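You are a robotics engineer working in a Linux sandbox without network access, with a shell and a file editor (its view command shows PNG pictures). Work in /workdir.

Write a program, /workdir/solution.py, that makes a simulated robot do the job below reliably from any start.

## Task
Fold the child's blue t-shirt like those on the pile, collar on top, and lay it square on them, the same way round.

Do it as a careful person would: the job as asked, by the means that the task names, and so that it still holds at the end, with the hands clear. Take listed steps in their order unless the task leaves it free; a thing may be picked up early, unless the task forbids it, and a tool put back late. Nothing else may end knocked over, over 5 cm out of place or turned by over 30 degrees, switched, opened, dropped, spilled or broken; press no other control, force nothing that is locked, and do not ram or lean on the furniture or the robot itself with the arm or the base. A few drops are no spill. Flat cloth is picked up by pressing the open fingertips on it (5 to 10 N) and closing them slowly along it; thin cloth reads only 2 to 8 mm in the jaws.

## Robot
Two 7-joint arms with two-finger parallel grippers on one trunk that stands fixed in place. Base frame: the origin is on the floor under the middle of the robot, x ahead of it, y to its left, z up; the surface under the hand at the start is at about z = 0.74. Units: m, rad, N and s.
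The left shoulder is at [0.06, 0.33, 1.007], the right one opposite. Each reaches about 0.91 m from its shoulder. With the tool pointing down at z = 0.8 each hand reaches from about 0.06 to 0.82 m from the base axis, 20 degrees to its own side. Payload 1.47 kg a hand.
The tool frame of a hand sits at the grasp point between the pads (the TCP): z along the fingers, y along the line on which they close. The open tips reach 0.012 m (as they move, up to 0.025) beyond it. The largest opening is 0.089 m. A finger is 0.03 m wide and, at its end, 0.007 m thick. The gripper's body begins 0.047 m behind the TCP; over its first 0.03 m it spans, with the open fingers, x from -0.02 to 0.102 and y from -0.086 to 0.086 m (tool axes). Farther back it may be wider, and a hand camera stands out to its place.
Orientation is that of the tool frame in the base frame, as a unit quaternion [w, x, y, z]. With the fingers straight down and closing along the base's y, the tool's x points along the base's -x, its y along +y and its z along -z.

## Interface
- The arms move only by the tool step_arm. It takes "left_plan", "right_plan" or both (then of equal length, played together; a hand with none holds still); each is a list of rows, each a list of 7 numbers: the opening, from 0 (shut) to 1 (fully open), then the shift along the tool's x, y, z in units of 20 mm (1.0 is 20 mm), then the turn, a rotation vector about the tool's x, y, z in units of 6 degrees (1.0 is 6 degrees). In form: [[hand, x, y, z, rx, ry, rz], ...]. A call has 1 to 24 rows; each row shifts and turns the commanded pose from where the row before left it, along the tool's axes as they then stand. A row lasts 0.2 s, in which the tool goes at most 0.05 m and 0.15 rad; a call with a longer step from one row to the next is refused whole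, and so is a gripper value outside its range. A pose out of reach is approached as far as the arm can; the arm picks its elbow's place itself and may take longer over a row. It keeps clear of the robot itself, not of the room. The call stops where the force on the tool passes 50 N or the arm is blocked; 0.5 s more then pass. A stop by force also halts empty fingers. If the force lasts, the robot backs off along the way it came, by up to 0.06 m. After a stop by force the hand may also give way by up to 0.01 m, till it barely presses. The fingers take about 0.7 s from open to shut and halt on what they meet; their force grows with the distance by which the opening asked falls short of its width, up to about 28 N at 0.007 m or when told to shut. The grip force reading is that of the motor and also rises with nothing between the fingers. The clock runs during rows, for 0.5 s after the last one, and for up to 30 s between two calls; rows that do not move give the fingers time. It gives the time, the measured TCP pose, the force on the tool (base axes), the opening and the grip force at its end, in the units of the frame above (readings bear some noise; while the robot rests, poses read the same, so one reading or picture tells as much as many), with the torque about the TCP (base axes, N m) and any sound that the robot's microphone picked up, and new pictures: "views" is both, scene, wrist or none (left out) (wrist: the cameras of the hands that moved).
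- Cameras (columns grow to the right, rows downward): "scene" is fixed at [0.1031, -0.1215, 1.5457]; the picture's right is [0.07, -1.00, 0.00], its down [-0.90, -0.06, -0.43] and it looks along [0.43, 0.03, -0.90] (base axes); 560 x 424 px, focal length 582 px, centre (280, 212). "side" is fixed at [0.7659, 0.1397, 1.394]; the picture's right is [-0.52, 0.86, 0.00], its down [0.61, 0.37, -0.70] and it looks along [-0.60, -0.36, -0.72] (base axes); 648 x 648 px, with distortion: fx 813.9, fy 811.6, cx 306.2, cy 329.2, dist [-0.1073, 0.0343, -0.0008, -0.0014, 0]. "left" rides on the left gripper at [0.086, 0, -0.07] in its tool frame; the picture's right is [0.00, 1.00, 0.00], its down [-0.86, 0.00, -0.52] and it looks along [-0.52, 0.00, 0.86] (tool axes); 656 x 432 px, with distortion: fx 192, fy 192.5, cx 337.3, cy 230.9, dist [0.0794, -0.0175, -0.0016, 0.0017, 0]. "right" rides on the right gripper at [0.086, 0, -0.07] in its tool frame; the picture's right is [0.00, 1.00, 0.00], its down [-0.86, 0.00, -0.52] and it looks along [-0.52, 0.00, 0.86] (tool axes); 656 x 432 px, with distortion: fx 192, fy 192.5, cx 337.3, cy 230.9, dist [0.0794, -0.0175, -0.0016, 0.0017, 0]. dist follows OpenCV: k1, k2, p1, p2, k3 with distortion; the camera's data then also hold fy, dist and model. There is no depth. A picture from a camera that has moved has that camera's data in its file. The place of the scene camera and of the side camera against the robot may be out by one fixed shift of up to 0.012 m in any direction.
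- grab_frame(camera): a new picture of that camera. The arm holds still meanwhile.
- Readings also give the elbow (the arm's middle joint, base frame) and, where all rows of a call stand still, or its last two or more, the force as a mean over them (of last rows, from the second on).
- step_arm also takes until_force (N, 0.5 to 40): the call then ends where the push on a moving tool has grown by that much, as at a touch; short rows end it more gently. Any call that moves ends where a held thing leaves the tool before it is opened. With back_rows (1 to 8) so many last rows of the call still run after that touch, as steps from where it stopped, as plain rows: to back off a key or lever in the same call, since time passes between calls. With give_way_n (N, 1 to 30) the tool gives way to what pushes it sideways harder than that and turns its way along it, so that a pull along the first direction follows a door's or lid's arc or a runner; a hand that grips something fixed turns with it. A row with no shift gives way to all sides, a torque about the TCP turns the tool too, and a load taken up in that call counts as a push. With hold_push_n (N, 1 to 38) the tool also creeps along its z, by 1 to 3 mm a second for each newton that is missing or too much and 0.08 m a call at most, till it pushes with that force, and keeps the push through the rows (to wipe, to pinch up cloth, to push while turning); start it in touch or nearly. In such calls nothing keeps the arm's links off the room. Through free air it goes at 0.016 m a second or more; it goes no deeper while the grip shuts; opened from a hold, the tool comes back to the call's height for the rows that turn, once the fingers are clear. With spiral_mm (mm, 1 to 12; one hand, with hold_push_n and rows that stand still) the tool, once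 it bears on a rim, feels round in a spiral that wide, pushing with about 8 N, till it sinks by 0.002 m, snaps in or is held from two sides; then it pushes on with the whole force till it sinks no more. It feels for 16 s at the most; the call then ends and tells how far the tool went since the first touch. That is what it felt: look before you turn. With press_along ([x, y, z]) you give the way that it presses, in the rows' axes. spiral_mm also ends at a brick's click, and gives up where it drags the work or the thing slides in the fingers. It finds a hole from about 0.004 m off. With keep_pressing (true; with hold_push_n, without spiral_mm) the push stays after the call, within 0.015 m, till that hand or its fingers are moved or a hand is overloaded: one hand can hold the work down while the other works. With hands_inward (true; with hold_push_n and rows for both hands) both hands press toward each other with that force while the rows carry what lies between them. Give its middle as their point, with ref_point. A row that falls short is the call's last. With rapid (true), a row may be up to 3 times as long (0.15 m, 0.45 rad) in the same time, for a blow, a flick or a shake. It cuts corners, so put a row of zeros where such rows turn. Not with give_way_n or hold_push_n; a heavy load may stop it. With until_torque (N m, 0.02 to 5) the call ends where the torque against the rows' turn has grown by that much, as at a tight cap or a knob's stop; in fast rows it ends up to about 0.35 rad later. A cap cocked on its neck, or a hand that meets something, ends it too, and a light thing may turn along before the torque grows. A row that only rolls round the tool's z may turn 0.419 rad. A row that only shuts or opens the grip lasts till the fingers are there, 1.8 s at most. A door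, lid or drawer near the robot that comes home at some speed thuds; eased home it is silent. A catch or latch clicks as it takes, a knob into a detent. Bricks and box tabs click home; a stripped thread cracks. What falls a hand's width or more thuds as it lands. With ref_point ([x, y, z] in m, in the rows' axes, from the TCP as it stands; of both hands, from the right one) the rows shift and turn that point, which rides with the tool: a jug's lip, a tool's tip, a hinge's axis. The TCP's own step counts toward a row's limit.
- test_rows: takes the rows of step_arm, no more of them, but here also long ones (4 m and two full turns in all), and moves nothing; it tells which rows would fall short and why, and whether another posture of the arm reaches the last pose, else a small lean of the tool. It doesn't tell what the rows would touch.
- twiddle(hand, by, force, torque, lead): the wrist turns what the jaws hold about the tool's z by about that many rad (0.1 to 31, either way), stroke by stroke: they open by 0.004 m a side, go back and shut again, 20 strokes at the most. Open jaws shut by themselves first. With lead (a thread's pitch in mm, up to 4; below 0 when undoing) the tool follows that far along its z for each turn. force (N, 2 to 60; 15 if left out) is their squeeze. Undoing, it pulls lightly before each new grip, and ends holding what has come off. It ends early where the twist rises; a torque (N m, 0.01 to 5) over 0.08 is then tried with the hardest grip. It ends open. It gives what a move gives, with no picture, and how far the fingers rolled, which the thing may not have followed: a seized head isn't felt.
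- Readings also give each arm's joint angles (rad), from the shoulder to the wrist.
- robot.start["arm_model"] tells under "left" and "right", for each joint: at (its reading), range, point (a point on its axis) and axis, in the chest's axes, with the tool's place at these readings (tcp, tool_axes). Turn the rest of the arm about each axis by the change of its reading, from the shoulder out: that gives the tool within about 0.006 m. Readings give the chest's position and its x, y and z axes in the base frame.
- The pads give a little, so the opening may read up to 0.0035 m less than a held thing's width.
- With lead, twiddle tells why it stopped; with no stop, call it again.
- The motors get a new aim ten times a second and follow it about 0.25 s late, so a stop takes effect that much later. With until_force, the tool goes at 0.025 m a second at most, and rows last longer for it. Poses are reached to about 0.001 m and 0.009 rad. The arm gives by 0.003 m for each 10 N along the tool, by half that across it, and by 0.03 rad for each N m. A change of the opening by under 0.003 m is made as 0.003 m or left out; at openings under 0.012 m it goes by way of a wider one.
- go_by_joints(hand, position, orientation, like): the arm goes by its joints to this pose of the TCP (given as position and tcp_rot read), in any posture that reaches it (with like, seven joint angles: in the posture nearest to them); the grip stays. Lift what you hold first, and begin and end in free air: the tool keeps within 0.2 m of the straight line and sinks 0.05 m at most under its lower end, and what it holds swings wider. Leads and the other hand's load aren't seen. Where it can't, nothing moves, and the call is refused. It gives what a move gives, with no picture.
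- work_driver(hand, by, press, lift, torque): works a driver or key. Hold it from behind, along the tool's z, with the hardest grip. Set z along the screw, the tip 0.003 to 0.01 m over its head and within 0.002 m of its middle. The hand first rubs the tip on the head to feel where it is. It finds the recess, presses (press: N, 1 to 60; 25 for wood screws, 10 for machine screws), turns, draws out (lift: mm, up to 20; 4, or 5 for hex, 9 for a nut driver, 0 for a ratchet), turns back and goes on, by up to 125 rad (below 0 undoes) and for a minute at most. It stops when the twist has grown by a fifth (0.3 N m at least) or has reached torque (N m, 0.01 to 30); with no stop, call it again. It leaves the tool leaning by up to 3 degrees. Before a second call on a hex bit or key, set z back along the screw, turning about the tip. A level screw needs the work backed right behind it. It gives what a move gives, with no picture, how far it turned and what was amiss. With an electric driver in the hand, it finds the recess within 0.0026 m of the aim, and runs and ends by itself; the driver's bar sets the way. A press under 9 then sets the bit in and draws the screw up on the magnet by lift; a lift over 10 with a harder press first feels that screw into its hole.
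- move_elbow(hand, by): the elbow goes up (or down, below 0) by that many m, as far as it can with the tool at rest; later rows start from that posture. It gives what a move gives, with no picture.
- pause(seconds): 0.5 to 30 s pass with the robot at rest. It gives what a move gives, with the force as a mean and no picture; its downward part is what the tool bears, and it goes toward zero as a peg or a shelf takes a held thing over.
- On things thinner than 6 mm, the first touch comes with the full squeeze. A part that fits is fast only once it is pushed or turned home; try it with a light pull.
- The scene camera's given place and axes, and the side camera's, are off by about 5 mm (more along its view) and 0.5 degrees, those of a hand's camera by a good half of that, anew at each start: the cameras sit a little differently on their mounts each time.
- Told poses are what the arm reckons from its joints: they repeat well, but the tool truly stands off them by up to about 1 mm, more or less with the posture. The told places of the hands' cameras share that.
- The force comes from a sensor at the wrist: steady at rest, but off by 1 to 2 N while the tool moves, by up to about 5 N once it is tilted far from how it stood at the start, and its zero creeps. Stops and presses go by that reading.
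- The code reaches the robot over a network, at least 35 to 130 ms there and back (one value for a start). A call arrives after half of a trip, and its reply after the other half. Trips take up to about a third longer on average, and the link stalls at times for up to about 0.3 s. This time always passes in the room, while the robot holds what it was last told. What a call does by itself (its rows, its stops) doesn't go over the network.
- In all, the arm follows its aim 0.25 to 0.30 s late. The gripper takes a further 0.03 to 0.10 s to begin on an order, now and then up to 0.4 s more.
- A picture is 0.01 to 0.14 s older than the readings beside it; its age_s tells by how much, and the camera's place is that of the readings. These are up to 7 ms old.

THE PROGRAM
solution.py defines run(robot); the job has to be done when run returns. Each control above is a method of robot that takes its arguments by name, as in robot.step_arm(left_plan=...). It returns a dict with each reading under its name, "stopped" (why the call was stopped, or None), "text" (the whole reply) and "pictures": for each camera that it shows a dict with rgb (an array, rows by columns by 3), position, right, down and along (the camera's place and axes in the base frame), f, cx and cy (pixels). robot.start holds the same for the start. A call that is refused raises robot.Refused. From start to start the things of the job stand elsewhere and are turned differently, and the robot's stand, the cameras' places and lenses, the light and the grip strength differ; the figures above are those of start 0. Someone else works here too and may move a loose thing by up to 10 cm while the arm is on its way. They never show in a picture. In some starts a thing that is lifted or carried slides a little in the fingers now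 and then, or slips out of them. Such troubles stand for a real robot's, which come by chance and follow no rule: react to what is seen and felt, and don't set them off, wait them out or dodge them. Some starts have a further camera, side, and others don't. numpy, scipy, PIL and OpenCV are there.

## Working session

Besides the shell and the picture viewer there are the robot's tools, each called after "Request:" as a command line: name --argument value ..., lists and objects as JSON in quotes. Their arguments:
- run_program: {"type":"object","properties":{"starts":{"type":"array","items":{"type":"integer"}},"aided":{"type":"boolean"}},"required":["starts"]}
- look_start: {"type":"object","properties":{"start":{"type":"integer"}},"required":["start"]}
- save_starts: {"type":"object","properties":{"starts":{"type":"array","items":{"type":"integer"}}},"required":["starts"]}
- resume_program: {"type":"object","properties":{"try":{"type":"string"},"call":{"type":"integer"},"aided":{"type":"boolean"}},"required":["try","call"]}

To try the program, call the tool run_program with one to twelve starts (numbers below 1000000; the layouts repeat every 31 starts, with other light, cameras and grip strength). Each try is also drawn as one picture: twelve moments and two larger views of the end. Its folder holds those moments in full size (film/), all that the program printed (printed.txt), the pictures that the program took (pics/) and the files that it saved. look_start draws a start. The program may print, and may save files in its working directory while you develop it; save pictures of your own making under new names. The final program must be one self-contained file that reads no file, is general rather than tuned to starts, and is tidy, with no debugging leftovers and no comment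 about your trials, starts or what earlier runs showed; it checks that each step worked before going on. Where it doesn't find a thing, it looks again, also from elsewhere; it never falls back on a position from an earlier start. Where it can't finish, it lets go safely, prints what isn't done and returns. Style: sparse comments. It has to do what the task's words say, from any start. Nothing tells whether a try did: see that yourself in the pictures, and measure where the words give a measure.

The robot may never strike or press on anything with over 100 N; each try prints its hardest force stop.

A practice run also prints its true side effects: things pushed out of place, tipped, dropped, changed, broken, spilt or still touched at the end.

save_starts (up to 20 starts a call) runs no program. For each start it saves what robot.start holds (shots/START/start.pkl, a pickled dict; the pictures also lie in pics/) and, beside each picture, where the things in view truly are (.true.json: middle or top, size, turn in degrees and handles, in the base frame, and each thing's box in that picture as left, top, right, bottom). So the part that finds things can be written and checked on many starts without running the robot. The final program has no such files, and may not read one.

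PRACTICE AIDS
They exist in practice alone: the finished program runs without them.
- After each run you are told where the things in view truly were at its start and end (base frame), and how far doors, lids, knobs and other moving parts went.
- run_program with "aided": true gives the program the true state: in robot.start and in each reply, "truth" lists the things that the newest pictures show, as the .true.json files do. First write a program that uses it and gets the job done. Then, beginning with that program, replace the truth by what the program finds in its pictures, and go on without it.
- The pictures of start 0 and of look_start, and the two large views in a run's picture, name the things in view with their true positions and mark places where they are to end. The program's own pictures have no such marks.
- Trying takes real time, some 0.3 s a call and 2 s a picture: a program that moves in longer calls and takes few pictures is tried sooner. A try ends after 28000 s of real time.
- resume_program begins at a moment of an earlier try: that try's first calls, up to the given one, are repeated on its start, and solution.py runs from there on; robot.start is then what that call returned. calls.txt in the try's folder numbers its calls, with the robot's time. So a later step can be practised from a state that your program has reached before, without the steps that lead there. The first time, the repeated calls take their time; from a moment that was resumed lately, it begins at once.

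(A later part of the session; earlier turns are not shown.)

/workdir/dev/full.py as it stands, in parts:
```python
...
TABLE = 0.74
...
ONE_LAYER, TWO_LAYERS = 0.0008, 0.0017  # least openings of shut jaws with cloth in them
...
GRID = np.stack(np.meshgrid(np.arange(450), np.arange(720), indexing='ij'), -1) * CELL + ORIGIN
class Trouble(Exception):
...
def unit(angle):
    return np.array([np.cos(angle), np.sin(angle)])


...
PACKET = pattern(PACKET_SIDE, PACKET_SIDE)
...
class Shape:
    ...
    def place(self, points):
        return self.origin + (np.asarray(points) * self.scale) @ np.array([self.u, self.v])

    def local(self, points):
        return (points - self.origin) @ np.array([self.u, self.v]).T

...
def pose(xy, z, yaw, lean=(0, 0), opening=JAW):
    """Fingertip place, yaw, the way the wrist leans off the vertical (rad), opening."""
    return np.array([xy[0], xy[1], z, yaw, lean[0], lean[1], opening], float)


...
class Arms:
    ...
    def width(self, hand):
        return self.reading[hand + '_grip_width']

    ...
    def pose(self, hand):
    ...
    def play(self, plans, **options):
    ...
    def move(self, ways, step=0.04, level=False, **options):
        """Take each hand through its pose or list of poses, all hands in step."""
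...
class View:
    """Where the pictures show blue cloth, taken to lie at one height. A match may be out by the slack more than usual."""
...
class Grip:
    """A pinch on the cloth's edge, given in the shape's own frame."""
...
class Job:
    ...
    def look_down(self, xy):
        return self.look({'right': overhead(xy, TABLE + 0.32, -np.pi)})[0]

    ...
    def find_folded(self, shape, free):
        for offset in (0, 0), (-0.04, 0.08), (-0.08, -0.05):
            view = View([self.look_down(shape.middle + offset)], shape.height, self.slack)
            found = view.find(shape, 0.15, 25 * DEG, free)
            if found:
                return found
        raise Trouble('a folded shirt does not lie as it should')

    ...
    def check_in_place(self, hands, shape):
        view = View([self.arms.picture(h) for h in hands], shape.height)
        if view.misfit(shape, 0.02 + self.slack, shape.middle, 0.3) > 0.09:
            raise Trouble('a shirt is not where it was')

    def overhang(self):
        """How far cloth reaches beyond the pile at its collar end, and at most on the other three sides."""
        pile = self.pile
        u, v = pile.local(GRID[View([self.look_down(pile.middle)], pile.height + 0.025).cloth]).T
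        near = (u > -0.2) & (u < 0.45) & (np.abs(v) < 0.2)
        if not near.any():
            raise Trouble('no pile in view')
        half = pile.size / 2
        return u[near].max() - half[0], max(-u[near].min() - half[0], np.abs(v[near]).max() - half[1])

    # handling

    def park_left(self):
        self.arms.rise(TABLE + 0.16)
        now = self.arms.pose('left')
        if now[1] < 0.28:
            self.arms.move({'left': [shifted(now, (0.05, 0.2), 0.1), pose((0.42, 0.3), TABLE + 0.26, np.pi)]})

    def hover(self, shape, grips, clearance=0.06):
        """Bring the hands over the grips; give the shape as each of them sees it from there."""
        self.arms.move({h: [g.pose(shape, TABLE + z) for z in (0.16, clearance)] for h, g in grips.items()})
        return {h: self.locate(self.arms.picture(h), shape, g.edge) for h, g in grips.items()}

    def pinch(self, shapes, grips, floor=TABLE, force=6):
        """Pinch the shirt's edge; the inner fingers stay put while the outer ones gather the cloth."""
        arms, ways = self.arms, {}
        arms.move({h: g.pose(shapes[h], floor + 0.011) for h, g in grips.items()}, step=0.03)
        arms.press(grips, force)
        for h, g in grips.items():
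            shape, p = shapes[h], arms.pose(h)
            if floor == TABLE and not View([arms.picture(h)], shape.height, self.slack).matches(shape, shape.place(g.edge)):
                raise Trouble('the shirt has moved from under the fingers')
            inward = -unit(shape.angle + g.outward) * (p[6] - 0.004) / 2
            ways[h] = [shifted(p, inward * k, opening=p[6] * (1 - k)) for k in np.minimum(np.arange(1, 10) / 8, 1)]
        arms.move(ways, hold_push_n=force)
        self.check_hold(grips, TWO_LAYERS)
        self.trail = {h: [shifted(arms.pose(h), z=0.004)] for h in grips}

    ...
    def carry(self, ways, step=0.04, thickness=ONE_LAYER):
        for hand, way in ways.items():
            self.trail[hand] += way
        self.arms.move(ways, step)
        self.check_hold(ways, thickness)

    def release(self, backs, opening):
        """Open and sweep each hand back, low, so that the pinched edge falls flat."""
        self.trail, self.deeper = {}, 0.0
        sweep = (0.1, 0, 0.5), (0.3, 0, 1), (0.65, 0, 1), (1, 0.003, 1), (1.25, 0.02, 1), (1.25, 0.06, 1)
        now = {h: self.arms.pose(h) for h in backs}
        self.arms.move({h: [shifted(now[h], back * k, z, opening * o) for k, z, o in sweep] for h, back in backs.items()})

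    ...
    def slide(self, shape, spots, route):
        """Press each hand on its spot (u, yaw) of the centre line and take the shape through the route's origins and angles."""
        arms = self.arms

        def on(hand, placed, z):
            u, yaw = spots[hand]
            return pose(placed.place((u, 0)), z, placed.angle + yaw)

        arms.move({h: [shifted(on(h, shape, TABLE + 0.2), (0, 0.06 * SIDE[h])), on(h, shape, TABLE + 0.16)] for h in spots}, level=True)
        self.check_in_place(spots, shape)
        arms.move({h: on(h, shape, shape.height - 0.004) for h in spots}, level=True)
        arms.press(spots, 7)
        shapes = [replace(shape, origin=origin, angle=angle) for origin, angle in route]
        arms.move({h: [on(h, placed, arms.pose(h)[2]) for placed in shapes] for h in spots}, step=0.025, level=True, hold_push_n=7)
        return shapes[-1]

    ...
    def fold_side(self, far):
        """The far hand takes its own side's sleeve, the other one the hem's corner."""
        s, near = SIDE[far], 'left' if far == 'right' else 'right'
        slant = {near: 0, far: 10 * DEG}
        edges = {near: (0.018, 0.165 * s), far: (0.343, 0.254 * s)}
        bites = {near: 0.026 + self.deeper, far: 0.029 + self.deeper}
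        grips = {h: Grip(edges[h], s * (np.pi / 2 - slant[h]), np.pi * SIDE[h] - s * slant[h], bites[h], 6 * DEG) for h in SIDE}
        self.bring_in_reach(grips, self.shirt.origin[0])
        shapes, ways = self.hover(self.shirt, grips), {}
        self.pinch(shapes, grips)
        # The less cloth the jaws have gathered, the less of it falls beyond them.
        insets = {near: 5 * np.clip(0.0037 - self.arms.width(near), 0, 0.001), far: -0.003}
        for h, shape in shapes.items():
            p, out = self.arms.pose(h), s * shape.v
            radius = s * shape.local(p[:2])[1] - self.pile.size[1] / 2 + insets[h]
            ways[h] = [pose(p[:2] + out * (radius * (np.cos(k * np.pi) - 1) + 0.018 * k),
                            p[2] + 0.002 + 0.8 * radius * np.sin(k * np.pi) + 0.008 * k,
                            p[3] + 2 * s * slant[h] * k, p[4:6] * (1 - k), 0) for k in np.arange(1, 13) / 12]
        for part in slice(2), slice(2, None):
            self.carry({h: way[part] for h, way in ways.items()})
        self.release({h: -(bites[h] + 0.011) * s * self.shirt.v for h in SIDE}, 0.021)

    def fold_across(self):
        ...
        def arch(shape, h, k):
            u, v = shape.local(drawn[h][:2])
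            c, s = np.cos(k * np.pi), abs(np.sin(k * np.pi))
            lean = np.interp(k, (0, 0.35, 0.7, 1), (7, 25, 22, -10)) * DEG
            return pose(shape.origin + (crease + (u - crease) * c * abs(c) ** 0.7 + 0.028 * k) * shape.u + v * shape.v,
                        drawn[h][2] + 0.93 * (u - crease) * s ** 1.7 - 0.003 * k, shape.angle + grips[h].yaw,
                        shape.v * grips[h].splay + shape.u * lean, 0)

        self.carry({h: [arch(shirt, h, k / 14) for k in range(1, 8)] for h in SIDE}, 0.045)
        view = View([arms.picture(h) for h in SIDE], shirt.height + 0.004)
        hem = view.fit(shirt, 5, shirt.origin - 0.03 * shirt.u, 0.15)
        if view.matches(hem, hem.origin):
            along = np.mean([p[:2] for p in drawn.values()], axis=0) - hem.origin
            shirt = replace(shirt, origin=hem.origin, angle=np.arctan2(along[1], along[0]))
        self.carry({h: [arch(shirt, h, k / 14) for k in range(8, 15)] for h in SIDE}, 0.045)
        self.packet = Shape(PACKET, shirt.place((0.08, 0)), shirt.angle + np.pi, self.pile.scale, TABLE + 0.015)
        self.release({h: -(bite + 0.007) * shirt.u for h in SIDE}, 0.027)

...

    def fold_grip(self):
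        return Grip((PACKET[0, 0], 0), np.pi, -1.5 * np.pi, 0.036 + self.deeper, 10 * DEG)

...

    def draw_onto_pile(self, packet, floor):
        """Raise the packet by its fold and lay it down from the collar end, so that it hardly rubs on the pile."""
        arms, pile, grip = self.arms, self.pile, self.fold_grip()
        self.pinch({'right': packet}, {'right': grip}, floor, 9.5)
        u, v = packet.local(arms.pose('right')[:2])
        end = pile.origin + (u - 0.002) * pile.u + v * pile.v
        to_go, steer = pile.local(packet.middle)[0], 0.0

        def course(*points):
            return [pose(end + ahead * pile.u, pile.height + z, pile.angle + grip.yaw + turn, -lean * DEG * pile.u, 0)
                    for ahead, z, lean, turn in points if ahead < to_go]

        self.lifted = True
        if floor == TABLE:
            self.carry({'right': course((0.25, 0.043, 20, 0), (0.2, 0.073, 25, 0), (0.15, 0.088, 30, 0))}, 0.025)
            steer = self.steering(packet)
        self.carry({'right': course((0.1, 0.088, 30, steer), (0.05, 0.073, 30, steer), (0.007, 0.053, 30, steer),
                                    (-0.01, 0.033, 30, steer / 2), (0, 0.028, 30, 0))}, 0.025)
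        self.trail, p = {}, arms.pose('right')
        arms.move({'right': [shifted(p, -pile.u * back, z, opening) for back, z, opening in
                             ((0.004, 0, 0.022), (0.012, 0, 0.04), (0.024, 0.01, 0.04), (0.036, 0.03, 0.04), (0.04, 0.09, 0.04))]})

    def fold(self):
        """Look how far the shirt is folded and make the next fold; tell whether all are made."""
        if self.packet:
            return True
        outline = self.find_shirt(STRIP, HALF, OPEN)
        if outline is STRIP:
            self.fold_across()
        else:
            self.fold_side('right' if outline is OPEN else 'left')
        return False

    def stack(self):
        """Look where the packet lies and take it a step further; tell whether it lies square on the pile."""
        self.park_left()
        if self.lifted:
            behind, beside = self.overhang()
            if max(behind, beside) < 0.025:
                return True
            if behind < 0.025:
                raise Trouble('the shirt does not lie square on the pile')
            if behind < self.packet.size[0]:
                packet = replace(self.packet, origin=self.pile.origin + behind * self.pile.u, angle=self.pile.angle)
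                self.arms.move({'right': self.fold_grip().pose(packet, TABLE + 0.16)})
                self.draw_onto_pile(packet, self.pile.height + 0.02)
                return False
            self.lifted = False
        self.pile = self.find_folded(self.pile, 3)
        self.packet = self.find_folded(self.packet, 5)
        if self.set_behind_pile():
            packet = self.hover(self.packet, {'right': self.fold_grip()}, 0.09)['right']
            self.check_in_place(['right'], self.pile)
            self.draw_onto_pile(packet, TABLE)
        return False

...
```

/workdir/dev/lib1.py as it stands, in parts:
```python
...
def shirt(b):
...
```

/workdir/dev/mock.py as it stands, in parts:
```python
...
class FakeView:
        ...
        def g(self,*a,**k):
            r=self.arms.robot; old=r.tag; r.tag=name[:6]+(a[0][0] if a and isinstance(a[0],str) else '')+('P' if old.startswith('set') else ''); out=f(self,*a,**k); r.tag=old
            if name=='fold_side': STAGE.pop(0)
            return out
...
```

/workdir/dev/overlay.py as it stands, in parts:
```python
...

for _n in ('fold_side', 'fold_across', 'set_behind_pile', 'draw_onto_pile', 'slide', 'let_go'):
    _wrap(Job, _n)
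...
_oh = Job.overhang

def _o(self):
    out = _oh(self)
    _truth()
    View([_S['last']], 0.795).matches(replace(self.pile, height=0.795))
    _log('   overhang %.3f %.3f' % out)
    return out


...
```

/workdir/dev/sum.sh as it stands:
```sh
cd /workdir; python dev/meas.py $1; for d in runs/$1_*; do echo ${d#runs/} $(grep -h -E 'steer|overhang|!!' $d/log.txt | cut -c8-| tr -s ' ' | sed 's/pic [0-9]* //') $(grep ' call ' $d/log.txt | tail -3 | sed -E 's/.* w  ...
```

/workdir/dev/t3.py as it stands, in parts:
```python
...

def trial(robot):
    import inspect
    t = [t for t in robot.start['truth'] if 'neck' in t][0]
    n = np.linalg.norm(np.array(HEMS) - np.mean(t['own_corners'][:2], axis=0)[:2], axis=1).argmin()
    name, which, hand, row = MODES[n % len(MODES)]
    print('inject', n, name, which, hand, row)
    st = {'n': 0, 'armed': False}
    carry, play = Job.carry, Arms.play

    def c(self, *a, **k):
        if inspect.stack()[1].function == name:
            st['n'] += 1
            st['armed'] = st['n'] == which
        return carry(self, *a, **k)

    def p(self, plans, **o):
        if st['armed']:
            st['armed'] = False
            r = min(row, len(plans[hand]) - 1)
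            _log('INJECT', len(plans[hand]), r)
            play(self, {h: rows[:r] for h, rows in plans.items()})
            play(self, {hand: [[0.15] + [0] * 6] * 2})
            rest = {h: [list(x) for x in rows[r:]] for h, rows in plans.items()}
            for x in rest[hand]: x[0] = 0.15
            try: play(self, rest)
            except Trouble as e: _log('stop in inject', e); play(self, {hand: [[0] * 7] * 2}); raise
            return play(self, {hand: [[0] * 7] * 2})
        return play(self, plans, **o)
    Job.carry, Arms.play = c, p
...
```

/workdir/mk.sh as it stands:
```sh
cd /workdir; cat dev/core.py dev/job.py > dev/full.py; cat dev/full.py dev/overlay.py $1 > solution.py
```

View /workdir/out/m.png

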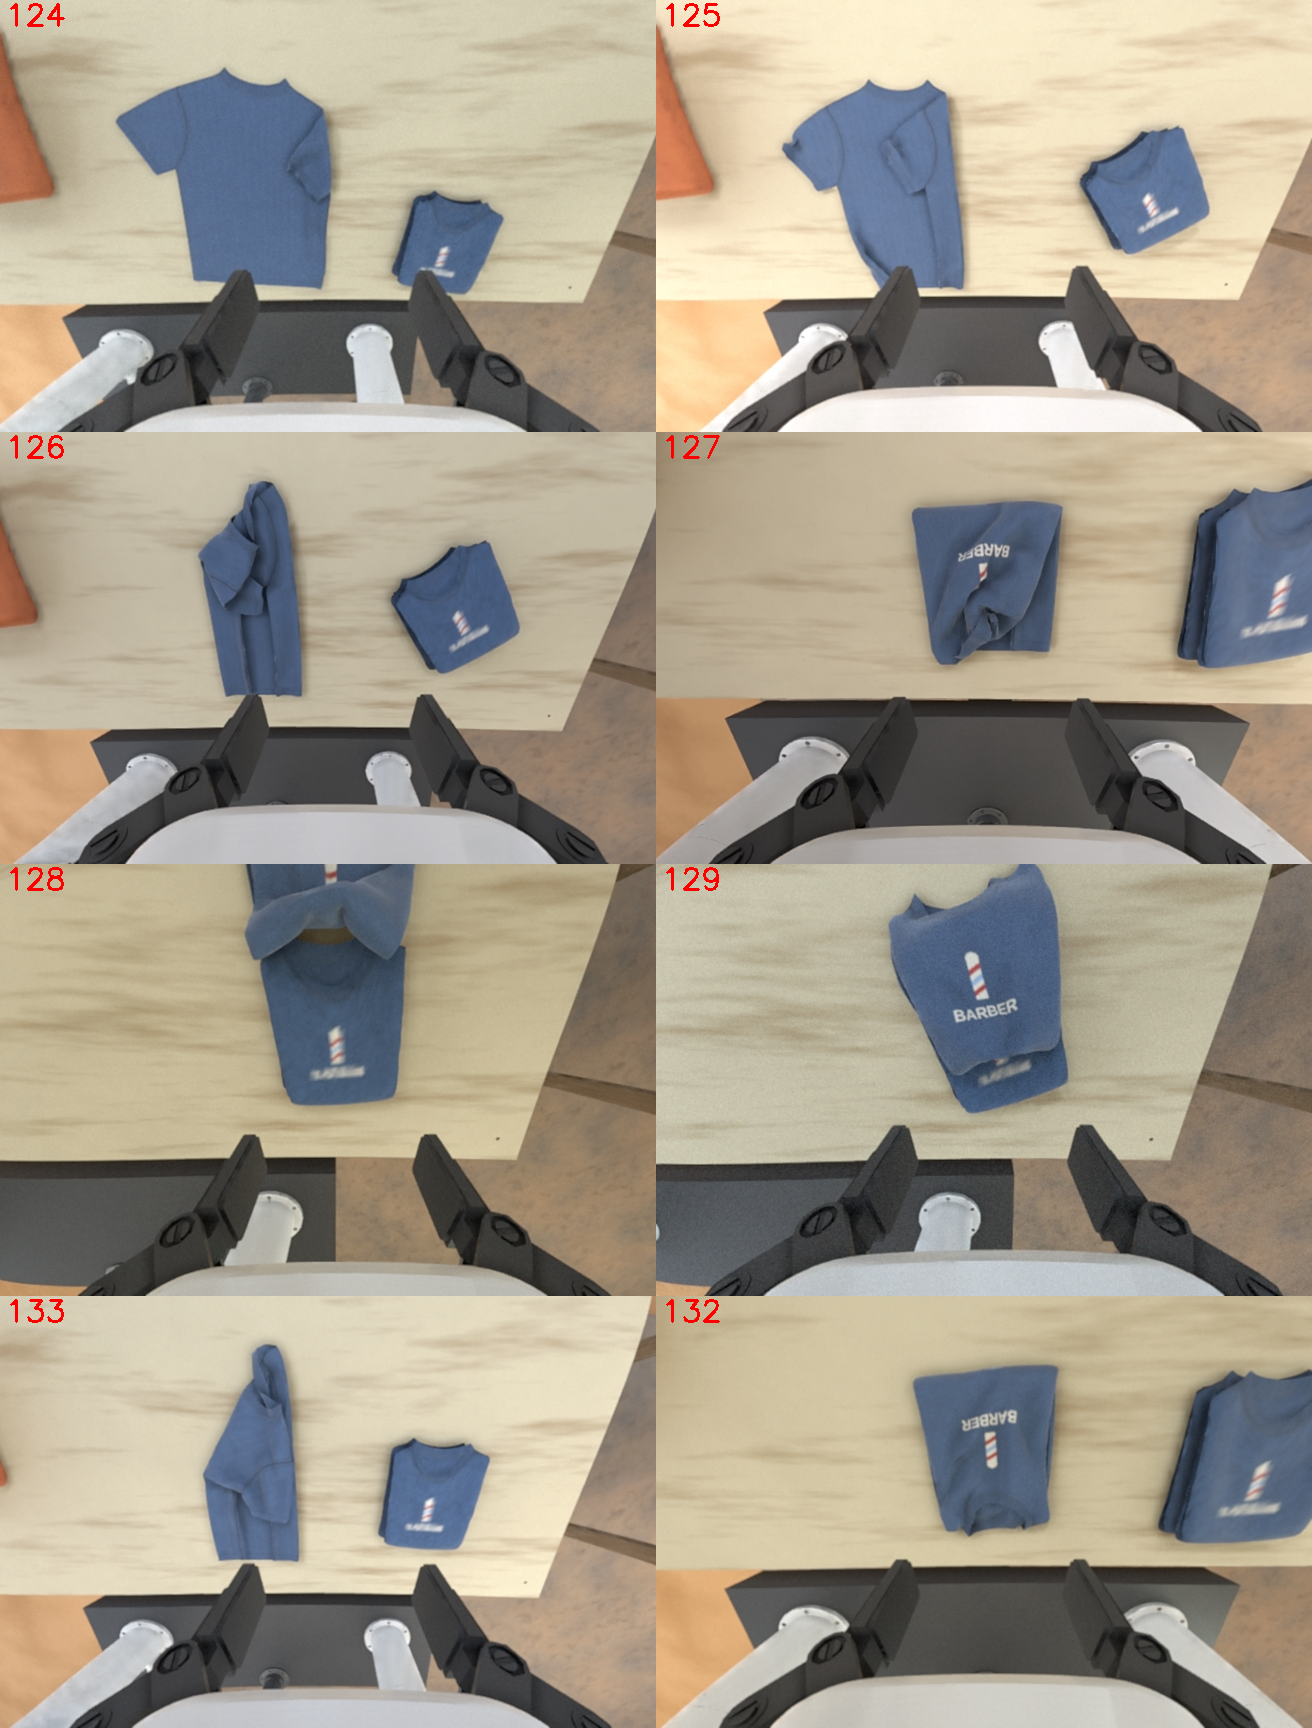

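```bash
cd /workdir; python - <<'E'
s=open('dev/job.py').read()
a=s.index("    def overhang(self):"); b=s.index("    # handling")
s=s[:a]+'''    def overhang(self, ahead, height):
        """How far cloth reaches beyond the pile at its collar end, and at most on the other three sides."""
        pile = self.pile
        u, v = pile.local(GRID[View([self.look_down(pile.place((ahead, 0)))], height).cloth]).T
        near = (u > -0.2) & (u < 0.45) & (np.abs(v) < 0.2)
        if not near.any():
            raise Trouble('no pile in view')
        half = pile.size / 2
        return u[near].max() - half[0], max(-u[near].min() - half[0], np.abs(v[near]).max() - half[1])

'''+s[b:]
s=s.replace('''        """Pinch the shirt's edge; the inner fingers stay put while the outer ones gather the cloth."""
        arms, ways = self.arms, {}
''','''        """Pinch up the shirt. On the table the outer fingers alone gather the cloth; that would drag the pile."""
        arms, ways, on_table = self.arms, {}, floor == TABLE
''')
s=s.replace("if floor == TABLE and not View(","if on_table and not View(")
s=s.replace("inward = -unit(shape.angle + g.outward) * (p[6] - 0.004) / 2","inward = -unit(shape.angle + g.outward) * (p[6] - 0.004) / 2 * on_table")
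s=s.replace('''    def release(self, backs, opening):''','''    def put_down(self, ways, step=0.04):
        """The last carry of a fold. Cloth that slips just above its place falls there, so the hands go on."""
        try:
            self.carry(ways, step)
        except Trouble:
            slipped = min(self.arms.width(h) for h in ways) < ONE_LAYER
            if not slipped or any(np.linalg.norm((self.arms.pose(h) - way[-1])[:3]) > 0.12 for h, way in ways.items()):
                raise
            self.arms.move({h: way[-1] for h, way in ways.items()})

    def release(self, backs, opening):''')
s=s.replace('''        for part in slice(2), slice(2, None):
            self.carry({h: way[part] for h, way in ways.items()})
''','''        self.carry({h: way[:2] for h, way in ways.items()})
        self.put_down({h: way[2:] for h, way in ways.items()})
''')
s=s.replace("self.carry({h: [arch(shirt, h, k / 14) for k in range(8, 15)]","self.put_down({h: [arch(shirt, h, k / 14) for k in range(8, 15)]")
s=s.replace('''        self.check_in_place(spots, shape)
''','''        if not self.lifted:
            self.check_in_place(spots, shape)
''')
s=s.replace('''    def fold_grip(self):
        return Grip((PACKET[0, 0], 0), np.pi,''','''    def fold_grip(self, inset=0.0):
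        return Grip((PACKET[0, 0] + inset, 0), np.pi,''')
s=s.replace('''    def draw_onto_pile(self, packet, floor):''','''    def draw_onto_pile(self, packet, grip, floor):''')
s=s.replace("arms, pile, grip = self.arms, self.pile, self.fold_grip()","arms, pile = self.arms, self.pile")
s=s.replace('''    def fold(self):''','''    def take_up_again(self, beside):
        """Draw a packet that has stopped short further onto the pile, or back off it if most of it lies on the table."""
        pile = self.pile
        behind = self.overhang(0.22, TABLE + 0.01)[0]
        packet = replace(self.packet, origin=pile.place((behind, 0)), angle=pile.angle)
        if behind > 0.12:
            self.packet = self.slide(packet, {'right': (0.055, -np.pi)}, [(pile.place((max(behind, 0.26), 0)), pile.angle)])
            self.lifted = False
        elif beside < 0.025:
            packet.origin += 0.012 * pile.u  # its end hangs down
            grip = self.fold_grip(0.015)
            self.arms.move({'right': grip.pose(packet, TABLE + 0.16)})
            self.draw_onto_pile(packet, grip, pile.height + 0.035)
        else:
            raise Trouble('the shirt does not lie square on the pile')

    def fold(self):''')
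a=s.index("            behind, beside = self.overhang()"); b=s.index("        self.pile = self.find_folded(self.pile, 3)")
s=s[:a]+'''            behind, beside = self.overhang(0, self.pile.height + 0.025)
            if max(behind, beside) < 0.025:
                return True
            self.take_up_again(beside)
            return False
'''+s[b:]
s=s.replace('''            packet = self.hover(self.packet, {'right': self.fold_grip()}, 0.09)['right']
            self.check_in_place(['right'], self.pile)
            self.draw_onto_pile(packet, TABLE)
''','''            grip = self.fold_grip()
            packet = self.hover(self.packet, {'right': grip}, 0.09)['right']
            self.check_in_place(['right'], self.pile)
            self.draw_onto_pile(packet, grip, TABLE)
''')
open('dev/job.py','w').write(s)
s=open('dev/overlay.py').read()
s=s.replace("""def _o(self):
    out = _oh(self)""","""def _o(self, *a):
    out = _oh(self, *a)""")
s=s.replace("'slide', 'let_go')","'slide', 'let_go', 'take_up_again')")
open('dev/overlay.py','w').write(s)
s=open('dev/t3.py').read()
a=s.index("MODES = "); b=s.index("def trial")
s=s[:a]+'''MODES = [('draw_onto_pile', 1, 'right', 6), ('draw_onto_pile', 2, 'right', 4), ('draw_onto_pile', 1, 'right', 3), ('draw_onto_pile', 2, 'right', 1),
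         ('draw_onto_pile', 2, 'right', 2), ('draw_onto_pile', 2, 'right', 6), ('draw_onto_pile', 1, 'right', 8), ('fold_side', 2, 'right', 6),
         ('fold_across', 1, 'left', 1), ('fold_across', 3, 'left', 7), ('fold_across', 3, 'right', 6), ('fold_side', 4, 'left', 8)]

'''+s[b:]
s=s.replace("if inspect.stack()[1].function == name:","if name in [f.function for f in inspect.stack()[1:3]]:")
a=s.index("            rest = {h"); b=s.index("        return play(self, plans, **o)")
s=s[:a]+'''            with suppress(Trouble): play(self, {hand: [[0.15, 0, 0, -0.8, 0, 0, 0]] * 2})
            with suppress(Trouble): play(self, {hand: [[0] * 7] * 2})
            raise Trouble('injected slip')
'''+s[b:]
open('dev/t3.py','w').write(s)
E
sed -n 30,70p dev/mock.py; sh mk.sh dev/t3.py; timeout 500 python dev/mock.py dev/full.py 0 1 2>&1 | tail -3
```

```text
    def go_by_joints(s,**k): return s.r
    def grab_frame(s,camera): return {'pictures':{camera:{}}}
class FakeView:
    def __init__(s,p,h,sl=0): pass
    def search(s,shape,*a): return S.replace(shape,origin=PILE[0],angle=PILE[1]) if abs(shape.size[0]-0.22)<0.05 else shape
    def fit(s,shape,*a,**k): return shape
    def find(s,shape,*a,**k):
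        global HEM
        if len(shape.outline)!=len(S.PACKET) and shape.outline is not STAGE[0]: return None
        if HEM: shape=S.replace(shape,origin=HEM[0],angle=HEM[1]); HEM=None
        return shape
    def misfit(s,shape,*a,**k): return abs(S.wrap(shape.angle-PILE[1]))
    def matches(s,*a,**k): return True
S.View=FakeView; S.Job.check_in_place=lambda *a:None; S.Job.overhang=lambda s:(0,0); S.pile_height=lambda *a:0.775
for name in ('find_pile','find_shirt','find_folded','fold_side','fold_across','set_behind_pile','draw_onto_pile','slide'):
    def wrapit(name,f):
        def g(self,*a,**k):
            r=self.arms.robot; old=r.tag; r.tag=name[:6]+(a[0][0] if a and isinstance(a[0],str) else '')+('P' if old.startswith('set') else ''); out=f(self,*a,**k); r.tag=old
            if name=='fold_side': STAGE.pop(0)
            return out
        setattr(S.Job,name,g)
    wrapit(name,getattr(S.Job,name))
for n in (map(int,sys.argv[2:]) if sys.argv[2:] else range(31)):
    l=L[str(n)]; HEM=(np.array(l['hem']),l['a']); PILE=(np.array(l['pc']),l['pa'])
    STAGE=[S.OPEN,S.HALF,S.STRIP]; r=R(n); j=S.Job(r); r.arms=j.arms; r.yaw={h:j.arms.pose(h)[3] for h in S.SIDE}; msg=''
    try: j.do()
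    except S.Trouble as e: msg='TROUBLE %s %s'%(r.tag,e)
    print(n,'t%.0f j7 %.1f'%(r.t,r.j7),'lean',' '.join(f'{k}:{v}' for k,v in r.lean.items() if k),'gap',' '.join(f'{k}:{v}' for k,v in r.st.items() if v<40),msg)
    behind, beside = self.overhang(0, self.pile.height + 0.025)
                     ~~~~~~~~~~~~~^^^^^^^^^^^^^^^^^^^^^^^^^^^^^
TypeError: <lambda>() takes 1 positional argument but 3 were given
```

```bash
cd /workdir; sed -i 's/S.Job.overhang=lambda s:/S.Job.overhang=lambda *s:/' dev/mock.py; timeout 500 python dev/mock.py dev/full.py 0 1 2>&1 | tail -3
```

```text
0 t129 j7 2.5 lean fold_sr:6 fold_sl:6 slide:0 find_s:0 fold_a:13 slideP:0 draw_o:23 gap fold_a:31 :31 
1 t113 j7 2.5 lean fold_sr:6 fold_sl:6 fold_a:16 slideP:0 draw_o:30 gap fold_a:31 :31 
```

Request:
run_program --starts '[136,137,138,139,140,141,142,174,144,145,146,147]' --aided true

```text
start 136: the program ran to its end; ended at 240 s after 162 calls; force stops 0; side effects: none; picture: runs/068_start136/film.png
truly, at the start (base frame, m): small blue t-shirt middle [0.475, 0.057, 0.742], its own corners (two of the hem, then the upper outer ends) [[0.242, -0.108, 0.742], [0.245, 0.225, 0.742], [0.592, 0.309, 0.743], [0.588, -0.196, 0.743]], the middle of its top edge [0.678, 0.056, 0.742], 100% lying open; folded blue t-shirt middle [0.458, -0.428, 0.771], turned -75.0 degrees; folded blue t-shirt middle [0.468, -0.415, 0.75], turned -77.0 degrees
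truly, at the end (base frame, m): small blue t-shirt middle [0.686, -0.359, 0.76], its own corners (two of the hem, then the upper outer ends) [[0.715, -0.324, 0.747], [0.694, -0.404, 0.748], [0.678, -0.317, 0.747], [0.653, -0.405, 0.751]], the middle of its top edge [0.755, -0.373, 0.742], 16% lying open; folded blue t-shirt middle [0.458, -0.428, 0.771], turned -75.0 degrees; folded blue t-shirt middle [0.468, -0.415, 0.75], turned -77.0 degrees
inject 12 draw_onto_pile 1 right 6
Looking again: injected slip
Looking again: a folded shirt does not lie as it should
Looking again: a folded shirt does not lie as it should
Looking again: a folded shirt does not lie as it should
Looking again: a folded shirt does not lie as it should
Looking again: a folded shirt does not lie as it should
Not done: laying it square on the pile

start 137: the program ran to its end; ended at 313 s after 192 calls; force stops 0; side effects: none; picture: runs/068_start137/film.png
truly, at the start (base frame, m): small blue t-shirt middle [0.531, 0.145, 0.742], its own corners (two of the hem, then the upper outer ends) [[0.275, 0.02, 0.742], [0.331, 0.349, 0.742], [0.687, 0.374, 0.743], [0.601, -0.123, 0.743]], the middle of its top edge [0.731, 0.111, 0.742], 100% lying open; folded blue t-shirt middle [0.523, -0.287, 0.771], turned -107.0 degrees; folded blue t-shirt middle [0.532, -0.286, 0.75], turned -109.0 degrees
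truly, at the end (base frame, m): small blue t-shirt middle [0.681, -0.309, 0.767], its own corners (two of the hem, then the upper outer ends) [[0.54, -0.298, 0.783], [0.548, -0.328, 0.783], [0.697, -0.312, 0.741], [0.736, -0.313, 0.741]], the middle of its top edge [0.839, -0.396, 0.742], 50% lying open; folded blue t-shirt middle [0.522, -0.287, 0.771], turned -107.0 degrees; folded blue t-shirt middle [0.532, -0.286, 0.75], turned -109.0 degrees
inject 13 draw_onto_pile 2 right 4
Looking again: injected slip
Looking again: a folded shirt does not lie as it should
Looking again: a folded shirt does not lie as it should
Not done: laying it square on the pile

start 138: the program ran to its end; ended at 224 s after 134 calls; force stops 0; side effects: none; picture: runs/068_start138/film.png
truly, at the start (base frame, m): small blue t-shirt middle [0.495, 0.053, 0.742], its own corners (two of the hem, then the upper outer ends) [[0.289, -0.144, 0.742], [0.243, 0.186, 0.742], [0.574, 0.319, 0.743], [0.644, -0.181, 0.743]], the middle of its top edge [0.696, 0.081, 0.742], 100% lying open; folded blue t-shirt middle [0.412, -0.443, 0.771], turned -98.0 degrees; folded blue t-shirt middle [0.422, -0.447, 0.75], turned -101.0 degrees
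truly, at the end (base frame, m): small blue t-shirt middle [0.414, -0.447, 0.793], its own corners (two of the hem, then the upper outer ends) [[0.507, -0.416, 0.791], [0.495, -0.494, 0.79], [0.461, -0.422, 0.79], [0.443, -0.502, 0.796]], the middle of its top edge [0.526, -0.465, 0.783], 28% lying open; folded blue t-shirt middle [0.412, -0.443, 0.771], turned -98.0 degrees; folded blue t-shirt middle [0.422, -0.447, 0.75], turned -101.0 degrees; wash basket middle [0.62, 0.56, 0.782], turned -90.0 degrees
inject 14 draw_onto_pile 1 right 3
Looking again: injected slip

start 139: the program ran to its end; ended at 203 s after 125 calls; force stops 0; side effects: none; picture: runs/068_start139/film.png
truly, at the start (base frame, m): small blue t-shirt middle [0.503, 0.085, 0.742], its own corners (two of the hem, then the upper outer ends) [[0.285, -0.099, 0.742], [0.259, 0.233, 0.742], [0.598, 0.345, 0.743], [0.637, -0.158, 0.743]], the middle of its top edge [0.705, 0.1, 0.742], 100% lying open; folded blue t-shirt middle [0.454, -0.351, 0.771], turned -100.0 degrees; folded blue t-shirt middle [0.464, -0.353, 0.75], turned -102.0 degrees
truly, at the end (base frame, m): small blue t-shirt middle [0.439, -0.35, 0.794], its own corners (two of the hem, then the upper outer ends) [[0.534, -0.322, 0.79], [0.516, -0.399, 0.791], [0.485, -0.318, 0.791], [0.462, -0.403, 0.795]], the middle of its top edge [0.549, -0.368, 0.783], 27% lying open; folded blue t-shirt middle [0.447, -0.349, 0.771], turned -100.0 degrees; folded blue t-shirt middle [0.463, -0.353, 0.75], turned -102.0 degrees
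inject 15 draw_onto_pile 2 right 1
Looking again: injected slip

start 140: the program ran to its end; ended at 247 s after 166 calls; force stops 0; side effects: none; picture: runs/068_start140/film.png
truly, at the start (base frame, m): small blue t-shirt middle [0.481, 0.072, 0.742], its own corners (two of the hem, then the upper outer ends) [[0.234, -0.07, 0.742], [0.267, 0.261, 0.742], [0.62, 0.312, 0.743], [0.57, -0.19, 0.743]], the middle of its top edge [0.683, 0.052, 0.742], 100% lying open; folded blue t-shirt middle [0.449, -0.4, 0.771], turned -81.0 degrees; folded blue t-shirt middle [0.461, -0.389, 0.75], turned -84.0 degrees
truly, at the end (base frame, m): small blue t-shirt middle [0.722, -0.355, 0.76], its own corners (two of the hem, then the upper outer ends) [[0.632, -0.334, 0.741], [0.66, -0.412, 0.741], [0.672, -0.327, 0.753], [0.703, -0.417, 0.775]], the middle of its top edge [0.759, -0.359, 0.742], 22% lying open; folded blue t-shirt middle [0.449, -0.4, 0.771], turned -81.0 degrees; folded blue t-shirt middle [0.461, -0.389, 0.75], turned -84.0 degrees; wash basket middle [0.62, 0.56, 0.782], turned -90.0 degrees
inject 16 draw_onto_pile 2 right 2
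Looking again: injected slip
Looking again: a folded shirt does not lie as it should
Looking again: a folded shirt does not lie as it should
Looking again: a folded shirt does not lie as it should
Looking again: a folded shirt does not lie as it should
Looking again: a folded shirt does not lie as it should
Not done: laying it square on the pile

start 141: the program ran to its end; ended at 228 s after 138 calls; force stops 0; side effects: none; picture: runs/068_start141/film.png
truly, at the start (base frame, m): small blue t-shirt middle [0.491, 0.096, 0.742], its own corners (two of the hem, then the upper outer ends) [[0.286, -0.102, 0.742], [0.238, 0.227, 0.742], [0.568, 0.362, 0.743], [0.641, -0.137, 0.743]], the middle of its top edge [0.692, 0.125, 0.742], 100% lying open; folded blue t-shirt middle [0.414, -0.394, 0.771], turned -89.0 degrees; folded blue t-shirt middle [0.424, -0.39, 0.75], turned -91.0 degrees
truly, at the end (base frame, m): small blue t-shirt middle [0.43, -0.393, 0.797], its own corners (two of the hem, then the upper outer ends) [[0.33, -0.356, 0.796], [0.331, -0.436, 0.797], [0.385, -0.35, 0.809], [0.403, -0.45, 0.799]], the middle of its top edge [0.329, -0.401, 0.792], 24% lying open; folded blue t-shirt middle [0.393, -0.395, 0.771], turned -89.0 degrees; folded blue t-shirt middle [0.419, -0.391, 0.75], turned -91.0 degrees
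inject 17 draw_onto_pile 2 right 6
Looking again: injected slip

start 142: the program ran to its end; ended at 205 s after 134 calls; force stops 0; side effects: none; picture: runs/068_start142/film.png
truly, at the start (base frame, m): small blue t-shirt middle [0.484, 0.046, 0.742], its own corners (two of the hem, then the upper outer ends) [[0.288, -0.161, 0.742], [0.225, 0.166, 0.742], [0.549, 0.316, 0.743], [0.645, -0.18, 0.743]], the middle of its top edge [0.683, 0.085, 0.742], 100% lying open; folded blue t-shirt middle [0.341, -0.43, 0.771], turned -87.0 degrees; folded blue t-shirt middle [0.352, -0.425, 0.75], turned -90.0 degrees
truly, at the end (base frame, m): small blue t-shirt middle [0.326, -0.425, 0.793], its own corners (two of the hem, then the upper outer ends) [[0.407, -0.373, 0.791], [0.415, -0.453, 0.79], [0.356, -0.373, 0.793], [0.362, -0.473, 0.797]], the middle of its top edge [0.443, -0.41, 0.783], 28% lying open; folded blue t-shirt middle [0.341, -0.43, 0.771], turned -87.0 degrees; folded blue t-shirt middle [0.352, -0.425, 0.75], turned -90.0 degrees; wash basket middle [0.62, 0.56, 0.782], turned -90.0 degrees
inject 18 draw_onto_pile 1 right 8
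Looking again: injected slip

start 174: the program ran to its end; ended at 249 s after 169 calls; force stops 0; side effects: none; picture: runs/068_start174/film.png
truly, at the start (base frame, m): small blue t-shirt middle [0.507, 0.056, 0.742], its own corners (two of the hem, then the upper outer ends) [[0.249, -0.065, 0.742], [0.31, 0.262, 0.742], [0.666, 0.283, 0.743], [0.574, -0.213, 0.743]], the middle of its top edge [0.706, 0.019, 0.742], 100% lying open; folded blue t-shirt middle [0.42, -0.441, 0.771], turned -100.0 degrees; folded blue t-shirt middle [0.43, -0.443, 0.75], turned -103.0 degrees
truly, at the end (base frame, m): small blue t-shirt middle [0.387, 0.013, 0.75], its own corners (two of the hem, then the upper outer ends) [[0.282, -0.107, 0.742], [0.311, 0.085, 0.749], [0.361, -0.023, 0.757], [0.369, -0.08, 0.745]], the middle of its top edge [0.265, 0.014, 0.742], 35% lying open
inject 19 fold_side 2 right 6
Looking again: injected slip
Looking again: the shirt does not lie as it should
Looking again: a folded shirt does not lie as it should
Looking again: a folded shirt does not lie as it should
Looking again: a folded shirt does not lie as it should
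Looking again: a folded shirt does not lie as it should
Looking again: a folded shirt does not lie as it should
Looking again: a folded shirt does not lie as it should
Looking again: a folded shirt does not lie as it should
Looking again: a folded shirt does not lie as it should
Not done: laying it square on the pile

start 144: the program ran to its end; ended at 179 s after 116 calls; force stops 0; side effects: none; picture: runs/068_start144/film.png
truly, at the start (base frame, m): small blue t-shirt middle [0.458, 0.01, 0.742], its own corners (two of the hem, then the upper outer ends) [[0.227, -0.157, 0.742], [0.226, 0.176, 0.742], [0.572, 0.263, 0.743], [0.574, -0.242, 0.743]], the middle of its top edge [0.661, 0.011, 0.742], 100% lying open; folded blue t-shirt middle [0.444, -0.388, 0.771], turned -82.0 degrees; folded blue t-shirt middle [0.456, -0.378, 0.75], turned -85.0 degrees
truly, at the end (base frame, m): small blue t-shirt middle [0.443, -0.39, 0.794], its own corners (two of the hem, then the upper outer ends) [[0.528, -0.342, 0.791], [0.531, -0.415, 0.79], [0.479, -0.337, 0.796], [0.473, -0.427, 0.794]], the middle of its top edge [0.556, -0.38, 0.783], 26% lying open; folded blue t-shirt middle [0.444, -0.388, 0.771], turned -82.0 degrees; folded blue t-shirt middle [0.456, -0.378, 0.75], turned -85.0 degrees
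inject 20 fold_across 1 left 1
Looking again: injected slip

start 145: the program ran to its end; ended at 162 s after 101 calls; force stops 0; side effects: none; picture: runs/068_start145/film.png
truly, at the start (base frame, m): small blue t-shirt middle [0.488, 0.096, 0.742], its own corners (two of the hem, then the upper outer ends) [[0.228, -0.022, 0.742], [0.293, 0.305, 0.742], [0.65, 0.321, 0.743], [0.551, -0.174, 0.743]], the middle of its top edge [0.687, 0.056, 0.742], 100% lying open; folded blue t-shirt middle [0.394, -0.364, 0.771], turned -71.0 degrees; folded blue t-shirt middle [0.403, -0.354, 0.75], turned -74.0 degrees; wash basket middle [0.62, 0.61, 0.782], turned -90.0 degrees
truly, at the end (base frame, m): small blue t-shirt middle [0.395, -0.367, 0.794], its own corners (two of the hem, then the upper outer ends) [[0.465, -0.298, 0.791], [0.483, -0.37, 0.79], [0.426, -0.326, 0.787], [0.433, -0.396, 0.795]], the middle of its top edge [0.5, -0.328, 0.782], 28% lying open; folded blue t-shirt middle [0.394, -0.364, 0.771], turned -71.0 degrees; folded blue t-shirt middle [0.403, -0.354, 0.75], turned -74.0 degrees
inject 21 fold_across 3 left 7

start 146: the program ran to its end; ended at 174 s after 130 calls; force stops 0; side effects: none; picture: runs/068_start146/film.png
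truly, at the start (base frame, m): small blue t-shirt middle [0.511, 0.091, 0.742], its own corners (two of the hem, then the upper outer ends) [[0.299, -0.1, 0.742], [0.263, 0.231, 0.742], [0.598, 0.354, 0.743], [0.653, -0.148, 0.743]], the middle of its top edge [0.713, 0.113, 0.742], 100% lying open; folded blue t-shirt middle [0.463, -0.385, 0.771], turned -60.0 degrees; folded blue t-shirt middle [0.469, -0.38, 0.75], turned -62.0 degrees
truly, at the end (base frame, m): small blue t-shirt middle [0.523, 0.012, 0.75], its own corners (two of the hem, then the upper outer ends) [[0.304, -0.025, 0.756], [0.312, 0.047, 0.758], [0.616, -0.023, 0.755], [0.599, 0.049, 0.748]], the middle of its top edge [0.678, 0.014, 0.752], 47% lying open; folded blue t-shirt middle [0.463, -0.385, 0.771], turned -60.0 degrees; folded blue t-shirt middle [0.469, -0.38, 0.75], turned -62.0 degrees
inject 22 fold_across 3 right 6
Looking again: injected slip
Looking again: the shirt does not lie as it should
Looking again: the shirt does not lie as it should
Looking again: the shirt does not lie as it should
Looking again: the shirt does not lie as it should
Looking again: the shirt does not lie as it should
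Not done: folding the shirt

start 147: the program ran to its end; ended at 181 s after 110 calls; force stops 0; side effects: none; picture: runs/068_start147/film.png
truly, at the start (base frame, m): small blue t-shirt middle [0.514, 0.027, 0.742], its own corners (two of the hem, then the upper outer ends) [[0.281, -0.138, 0.742], [0.284, 0.195, 0.742], [0.63, 0.279, 0.743], [0.627, -0.226, 0.743]], the middle of its top edge [0.717, 0.026, 0.742], 100% lying open; folded blue t-shirt middle [0.382, -0.387, 0.771], turned -71.0 degrees; folded blue t-shirt middle [0.39, -0.378, 0.75], turned -73.0 degrees; wash basket middle [0.62, 0.56, 0.782], turned -90.0 degrees
truly, at the end (base frame, m): small blue t-shirt middle [0.38, -0.388, 0.794], its own corners (two of the hem, then the upper outer ends) [[0.45, -0.321, 0.791], [0.474, -0.39, 0.791], [0.399, -0.343, 0.789], [0.423, -0.425, 0.798]], the middle of its top edge [0.485, -0.347, 0.783], 27% lying open; folded blue t-shirt middle [0.382, -0.387, 0.771], turned -71.0 degrees; folded blue t-shirt middle [0.39, -0.378, 0.75], turned -73.0 degrees; wash basket middle [0.62, 0.56, 0.782], turned -90.0 degrees
inject 23 fold_side 4 left 8
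```

```bash
cd /workdir; sh dev/sum.sh 068 2>&1 | grep -v '^Looking\|^inject' | cut -c1-330
```

```text
136   strip hem 186 sh [-90, 92] own [-36, 33] top 26 | pack W 187 L 222 over 42 neckv   3 top 33 | end  155,-57  241,111  252,-100  335, 54 neck 301,-24 top 15
137   strip hem 189 sh [-81, 98] own [-33, 37] top 22 | pack W 188 L 210 over 25 neckv -14 top 53 | end  -60,-23  -56, 75  329,-69  359, 56 neck 335,-12 top 29
138   strip hem 186 sh [-92, 92] own [-33, 33] top 21 | pack W 189 L 217 over 36 neckv  -3 top 36 | end  -93,-92 -100, 87  104,-100  105, 86 neck 116, -6 top 36
139   strip hem 188 sh [-90, 92] own [-36, 32] top 23 | pack W 189 L 217 over 30 neckv  -3 top 33 | end -110,-80 -112, 80   96,-98   97, 86 neck 104, -1 top 42
140   strip hem 183 sh [-83, 92] own [-32, 30] top 21 | pack W 189 L 215 over 29 neckv  -9 top 34 | end  216,-100  183, 97  343,-80  357, 94 neck 313, -8 top 15
141   strip hem 184 sh [-81, 92] own [-30, 32] top 24 | pack W 189 L 214 over 29 neckv  -6 top 34 | end  -73,-53  -69, 70  128,-85  127, 92 neck -64, -5 top 38
142   strip hem 186 sh [-90, 90] own [-32, 33] top 26 | pack W 190 L 218 over 33 neckv   1 top 32 | end -108,-83 -124, 83  100,-75   84,104 neck 103, 15 top 43
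144   strip hem 187 sh [-89, 91] own [-36, 34] top 35 | pack W 190 L 215 over 31 neckv   3 top 37 | end -103,-78  -98, 86   97,-94   93, 95 neck 112, -8 top 40
145   strip hem 187 sh [-92, 91] own [-38, 32] top 24 | pack W 197 L 208 over 31 neckv -25 top 36 | end -103,-90  -87, 85  100,-103  103, 93 neck 112, -0 top 39
146   strip hem 183 sh [-91, 92] own [-34, 30] top 26 |
147   strip hem 187 sh [-90, 91] own [-34, 33] top 21 | pack W 190 L 214 over 29 neckv  -1 top 34 | end -101,-85 -106, 82  103,-90  100, 93 neck 110,  4 top 41
174   strip hem 245 sh [-96, 82] own [-122, 59] top 33 |
068_start136 !! draw_onto_pile injected slip overhang 0.071 -0.004 overhang 0.138 0.019 !! find_folded a folded shirt does not lie as it should !! find_folded a folded shirt does not lie as it should !! find_folded a folded shirt does not lie as it should !! find_folded a folded shirt does not lie as it should !! find_folded a f
Not done: laying it square on the pile
068_start137 steer -4.5 before 15 true neck [210.0, -3.0] !! draw_onto_pile injected slip overhang 0.069 0.013 overhang 0.128 0.043 steer 0.0 before -7 true neck [268.0, -21.0] overhang 0.069 0.021 overhang 0.179 0.046 !! find_folded a folded shirt does not lie as it should !! find_folded a folded shirt does not lie as it should
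Not done: laying it square on the pile
068_start138 !! draw_onto_pile injected slip overhang 0.052 -0.007 overhang 0.248 0.019 steer 1.5 before -4 true neck [233.0, -9.0] overhang 0.009 0.011 080>071>071> maxmis 0.001
068_start139 steer 2.0 before 4 true neck [230.0, -2.0] !! draw_onto_pile injected slip overhang 0.059 0.007 overhang 0.112 0.021 overhang -0.008 0.012 468>084>061> maxmis 0.0
068_start140 steer -3.4 before 5 true neck [226.0, 4.0] !! draw_onto_pile injected slip overhang 0.063 0.007 overhang 0.123 0.021 !! find_folded a folded shirt does not lie as it should !! find_folded a folded shirt does not lie as it should !! find_folded a folded shirt does not lie as it should !! find_folded a folded shirt do
Not done: laying it square on the pile
068_start141 steer -7.0 before 7 true neck [210.0, 6.0] !! draw_onto_pile injected slip overhang 0.043 0.012 overhang 0.135 0.033 steer -5.0 before 5 true neck [79.0, -7.0] overhang 0.003 0.009 065>036>036> maxmis 0.003
068_start142 !! draw_onto_pile injected slip overhang 0.043 0.001 overhang 0.147 0.034 steer -4.8 before -12 true neck [209.0, 2.0] overhang 0.002 0.014 088>072>072> maxmis 0.002
068_start144 !! fold_across injected slip steer 2.3 before -3 true neck [217.0, -8.0] overhang 0.005 0.009 088>048>048> maxmis 0.008
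068_start145 steer 4.0 before -9 true neck [211.0, -2.0] overhang 0.010 0.015 077>070>067> maxmis 0.0
068_start146 !! fold_across injected slip !! find_shirt the shirt does not lie as it should !! find_shirt the shirt does not lie as it should !! find_shirt the shirt does not lie as it should !! find_shirt the shirt does not lie as it should !! find_shirt the shirt does not lie as it should 053>000>000> maxmis 0.0
Not done: folding the shirt
068_start147 steer 8.2 before 1 true neck [215.0, -15.0] overhang 0.005 0.005 080>072>072> maxmis 0.002
068_start174 !! fold_side injected slip !! find_shirt the shirt does not lie as it should !! find_folded a folded shirt does not lie as it should !! find_folded a folded shirt does not lie as it should !! find_folded a folded shirt does not lie as it should !! find_folded a folded shirt does not lie as it should !! find_folded a
Not done: laying it square on the pile
```

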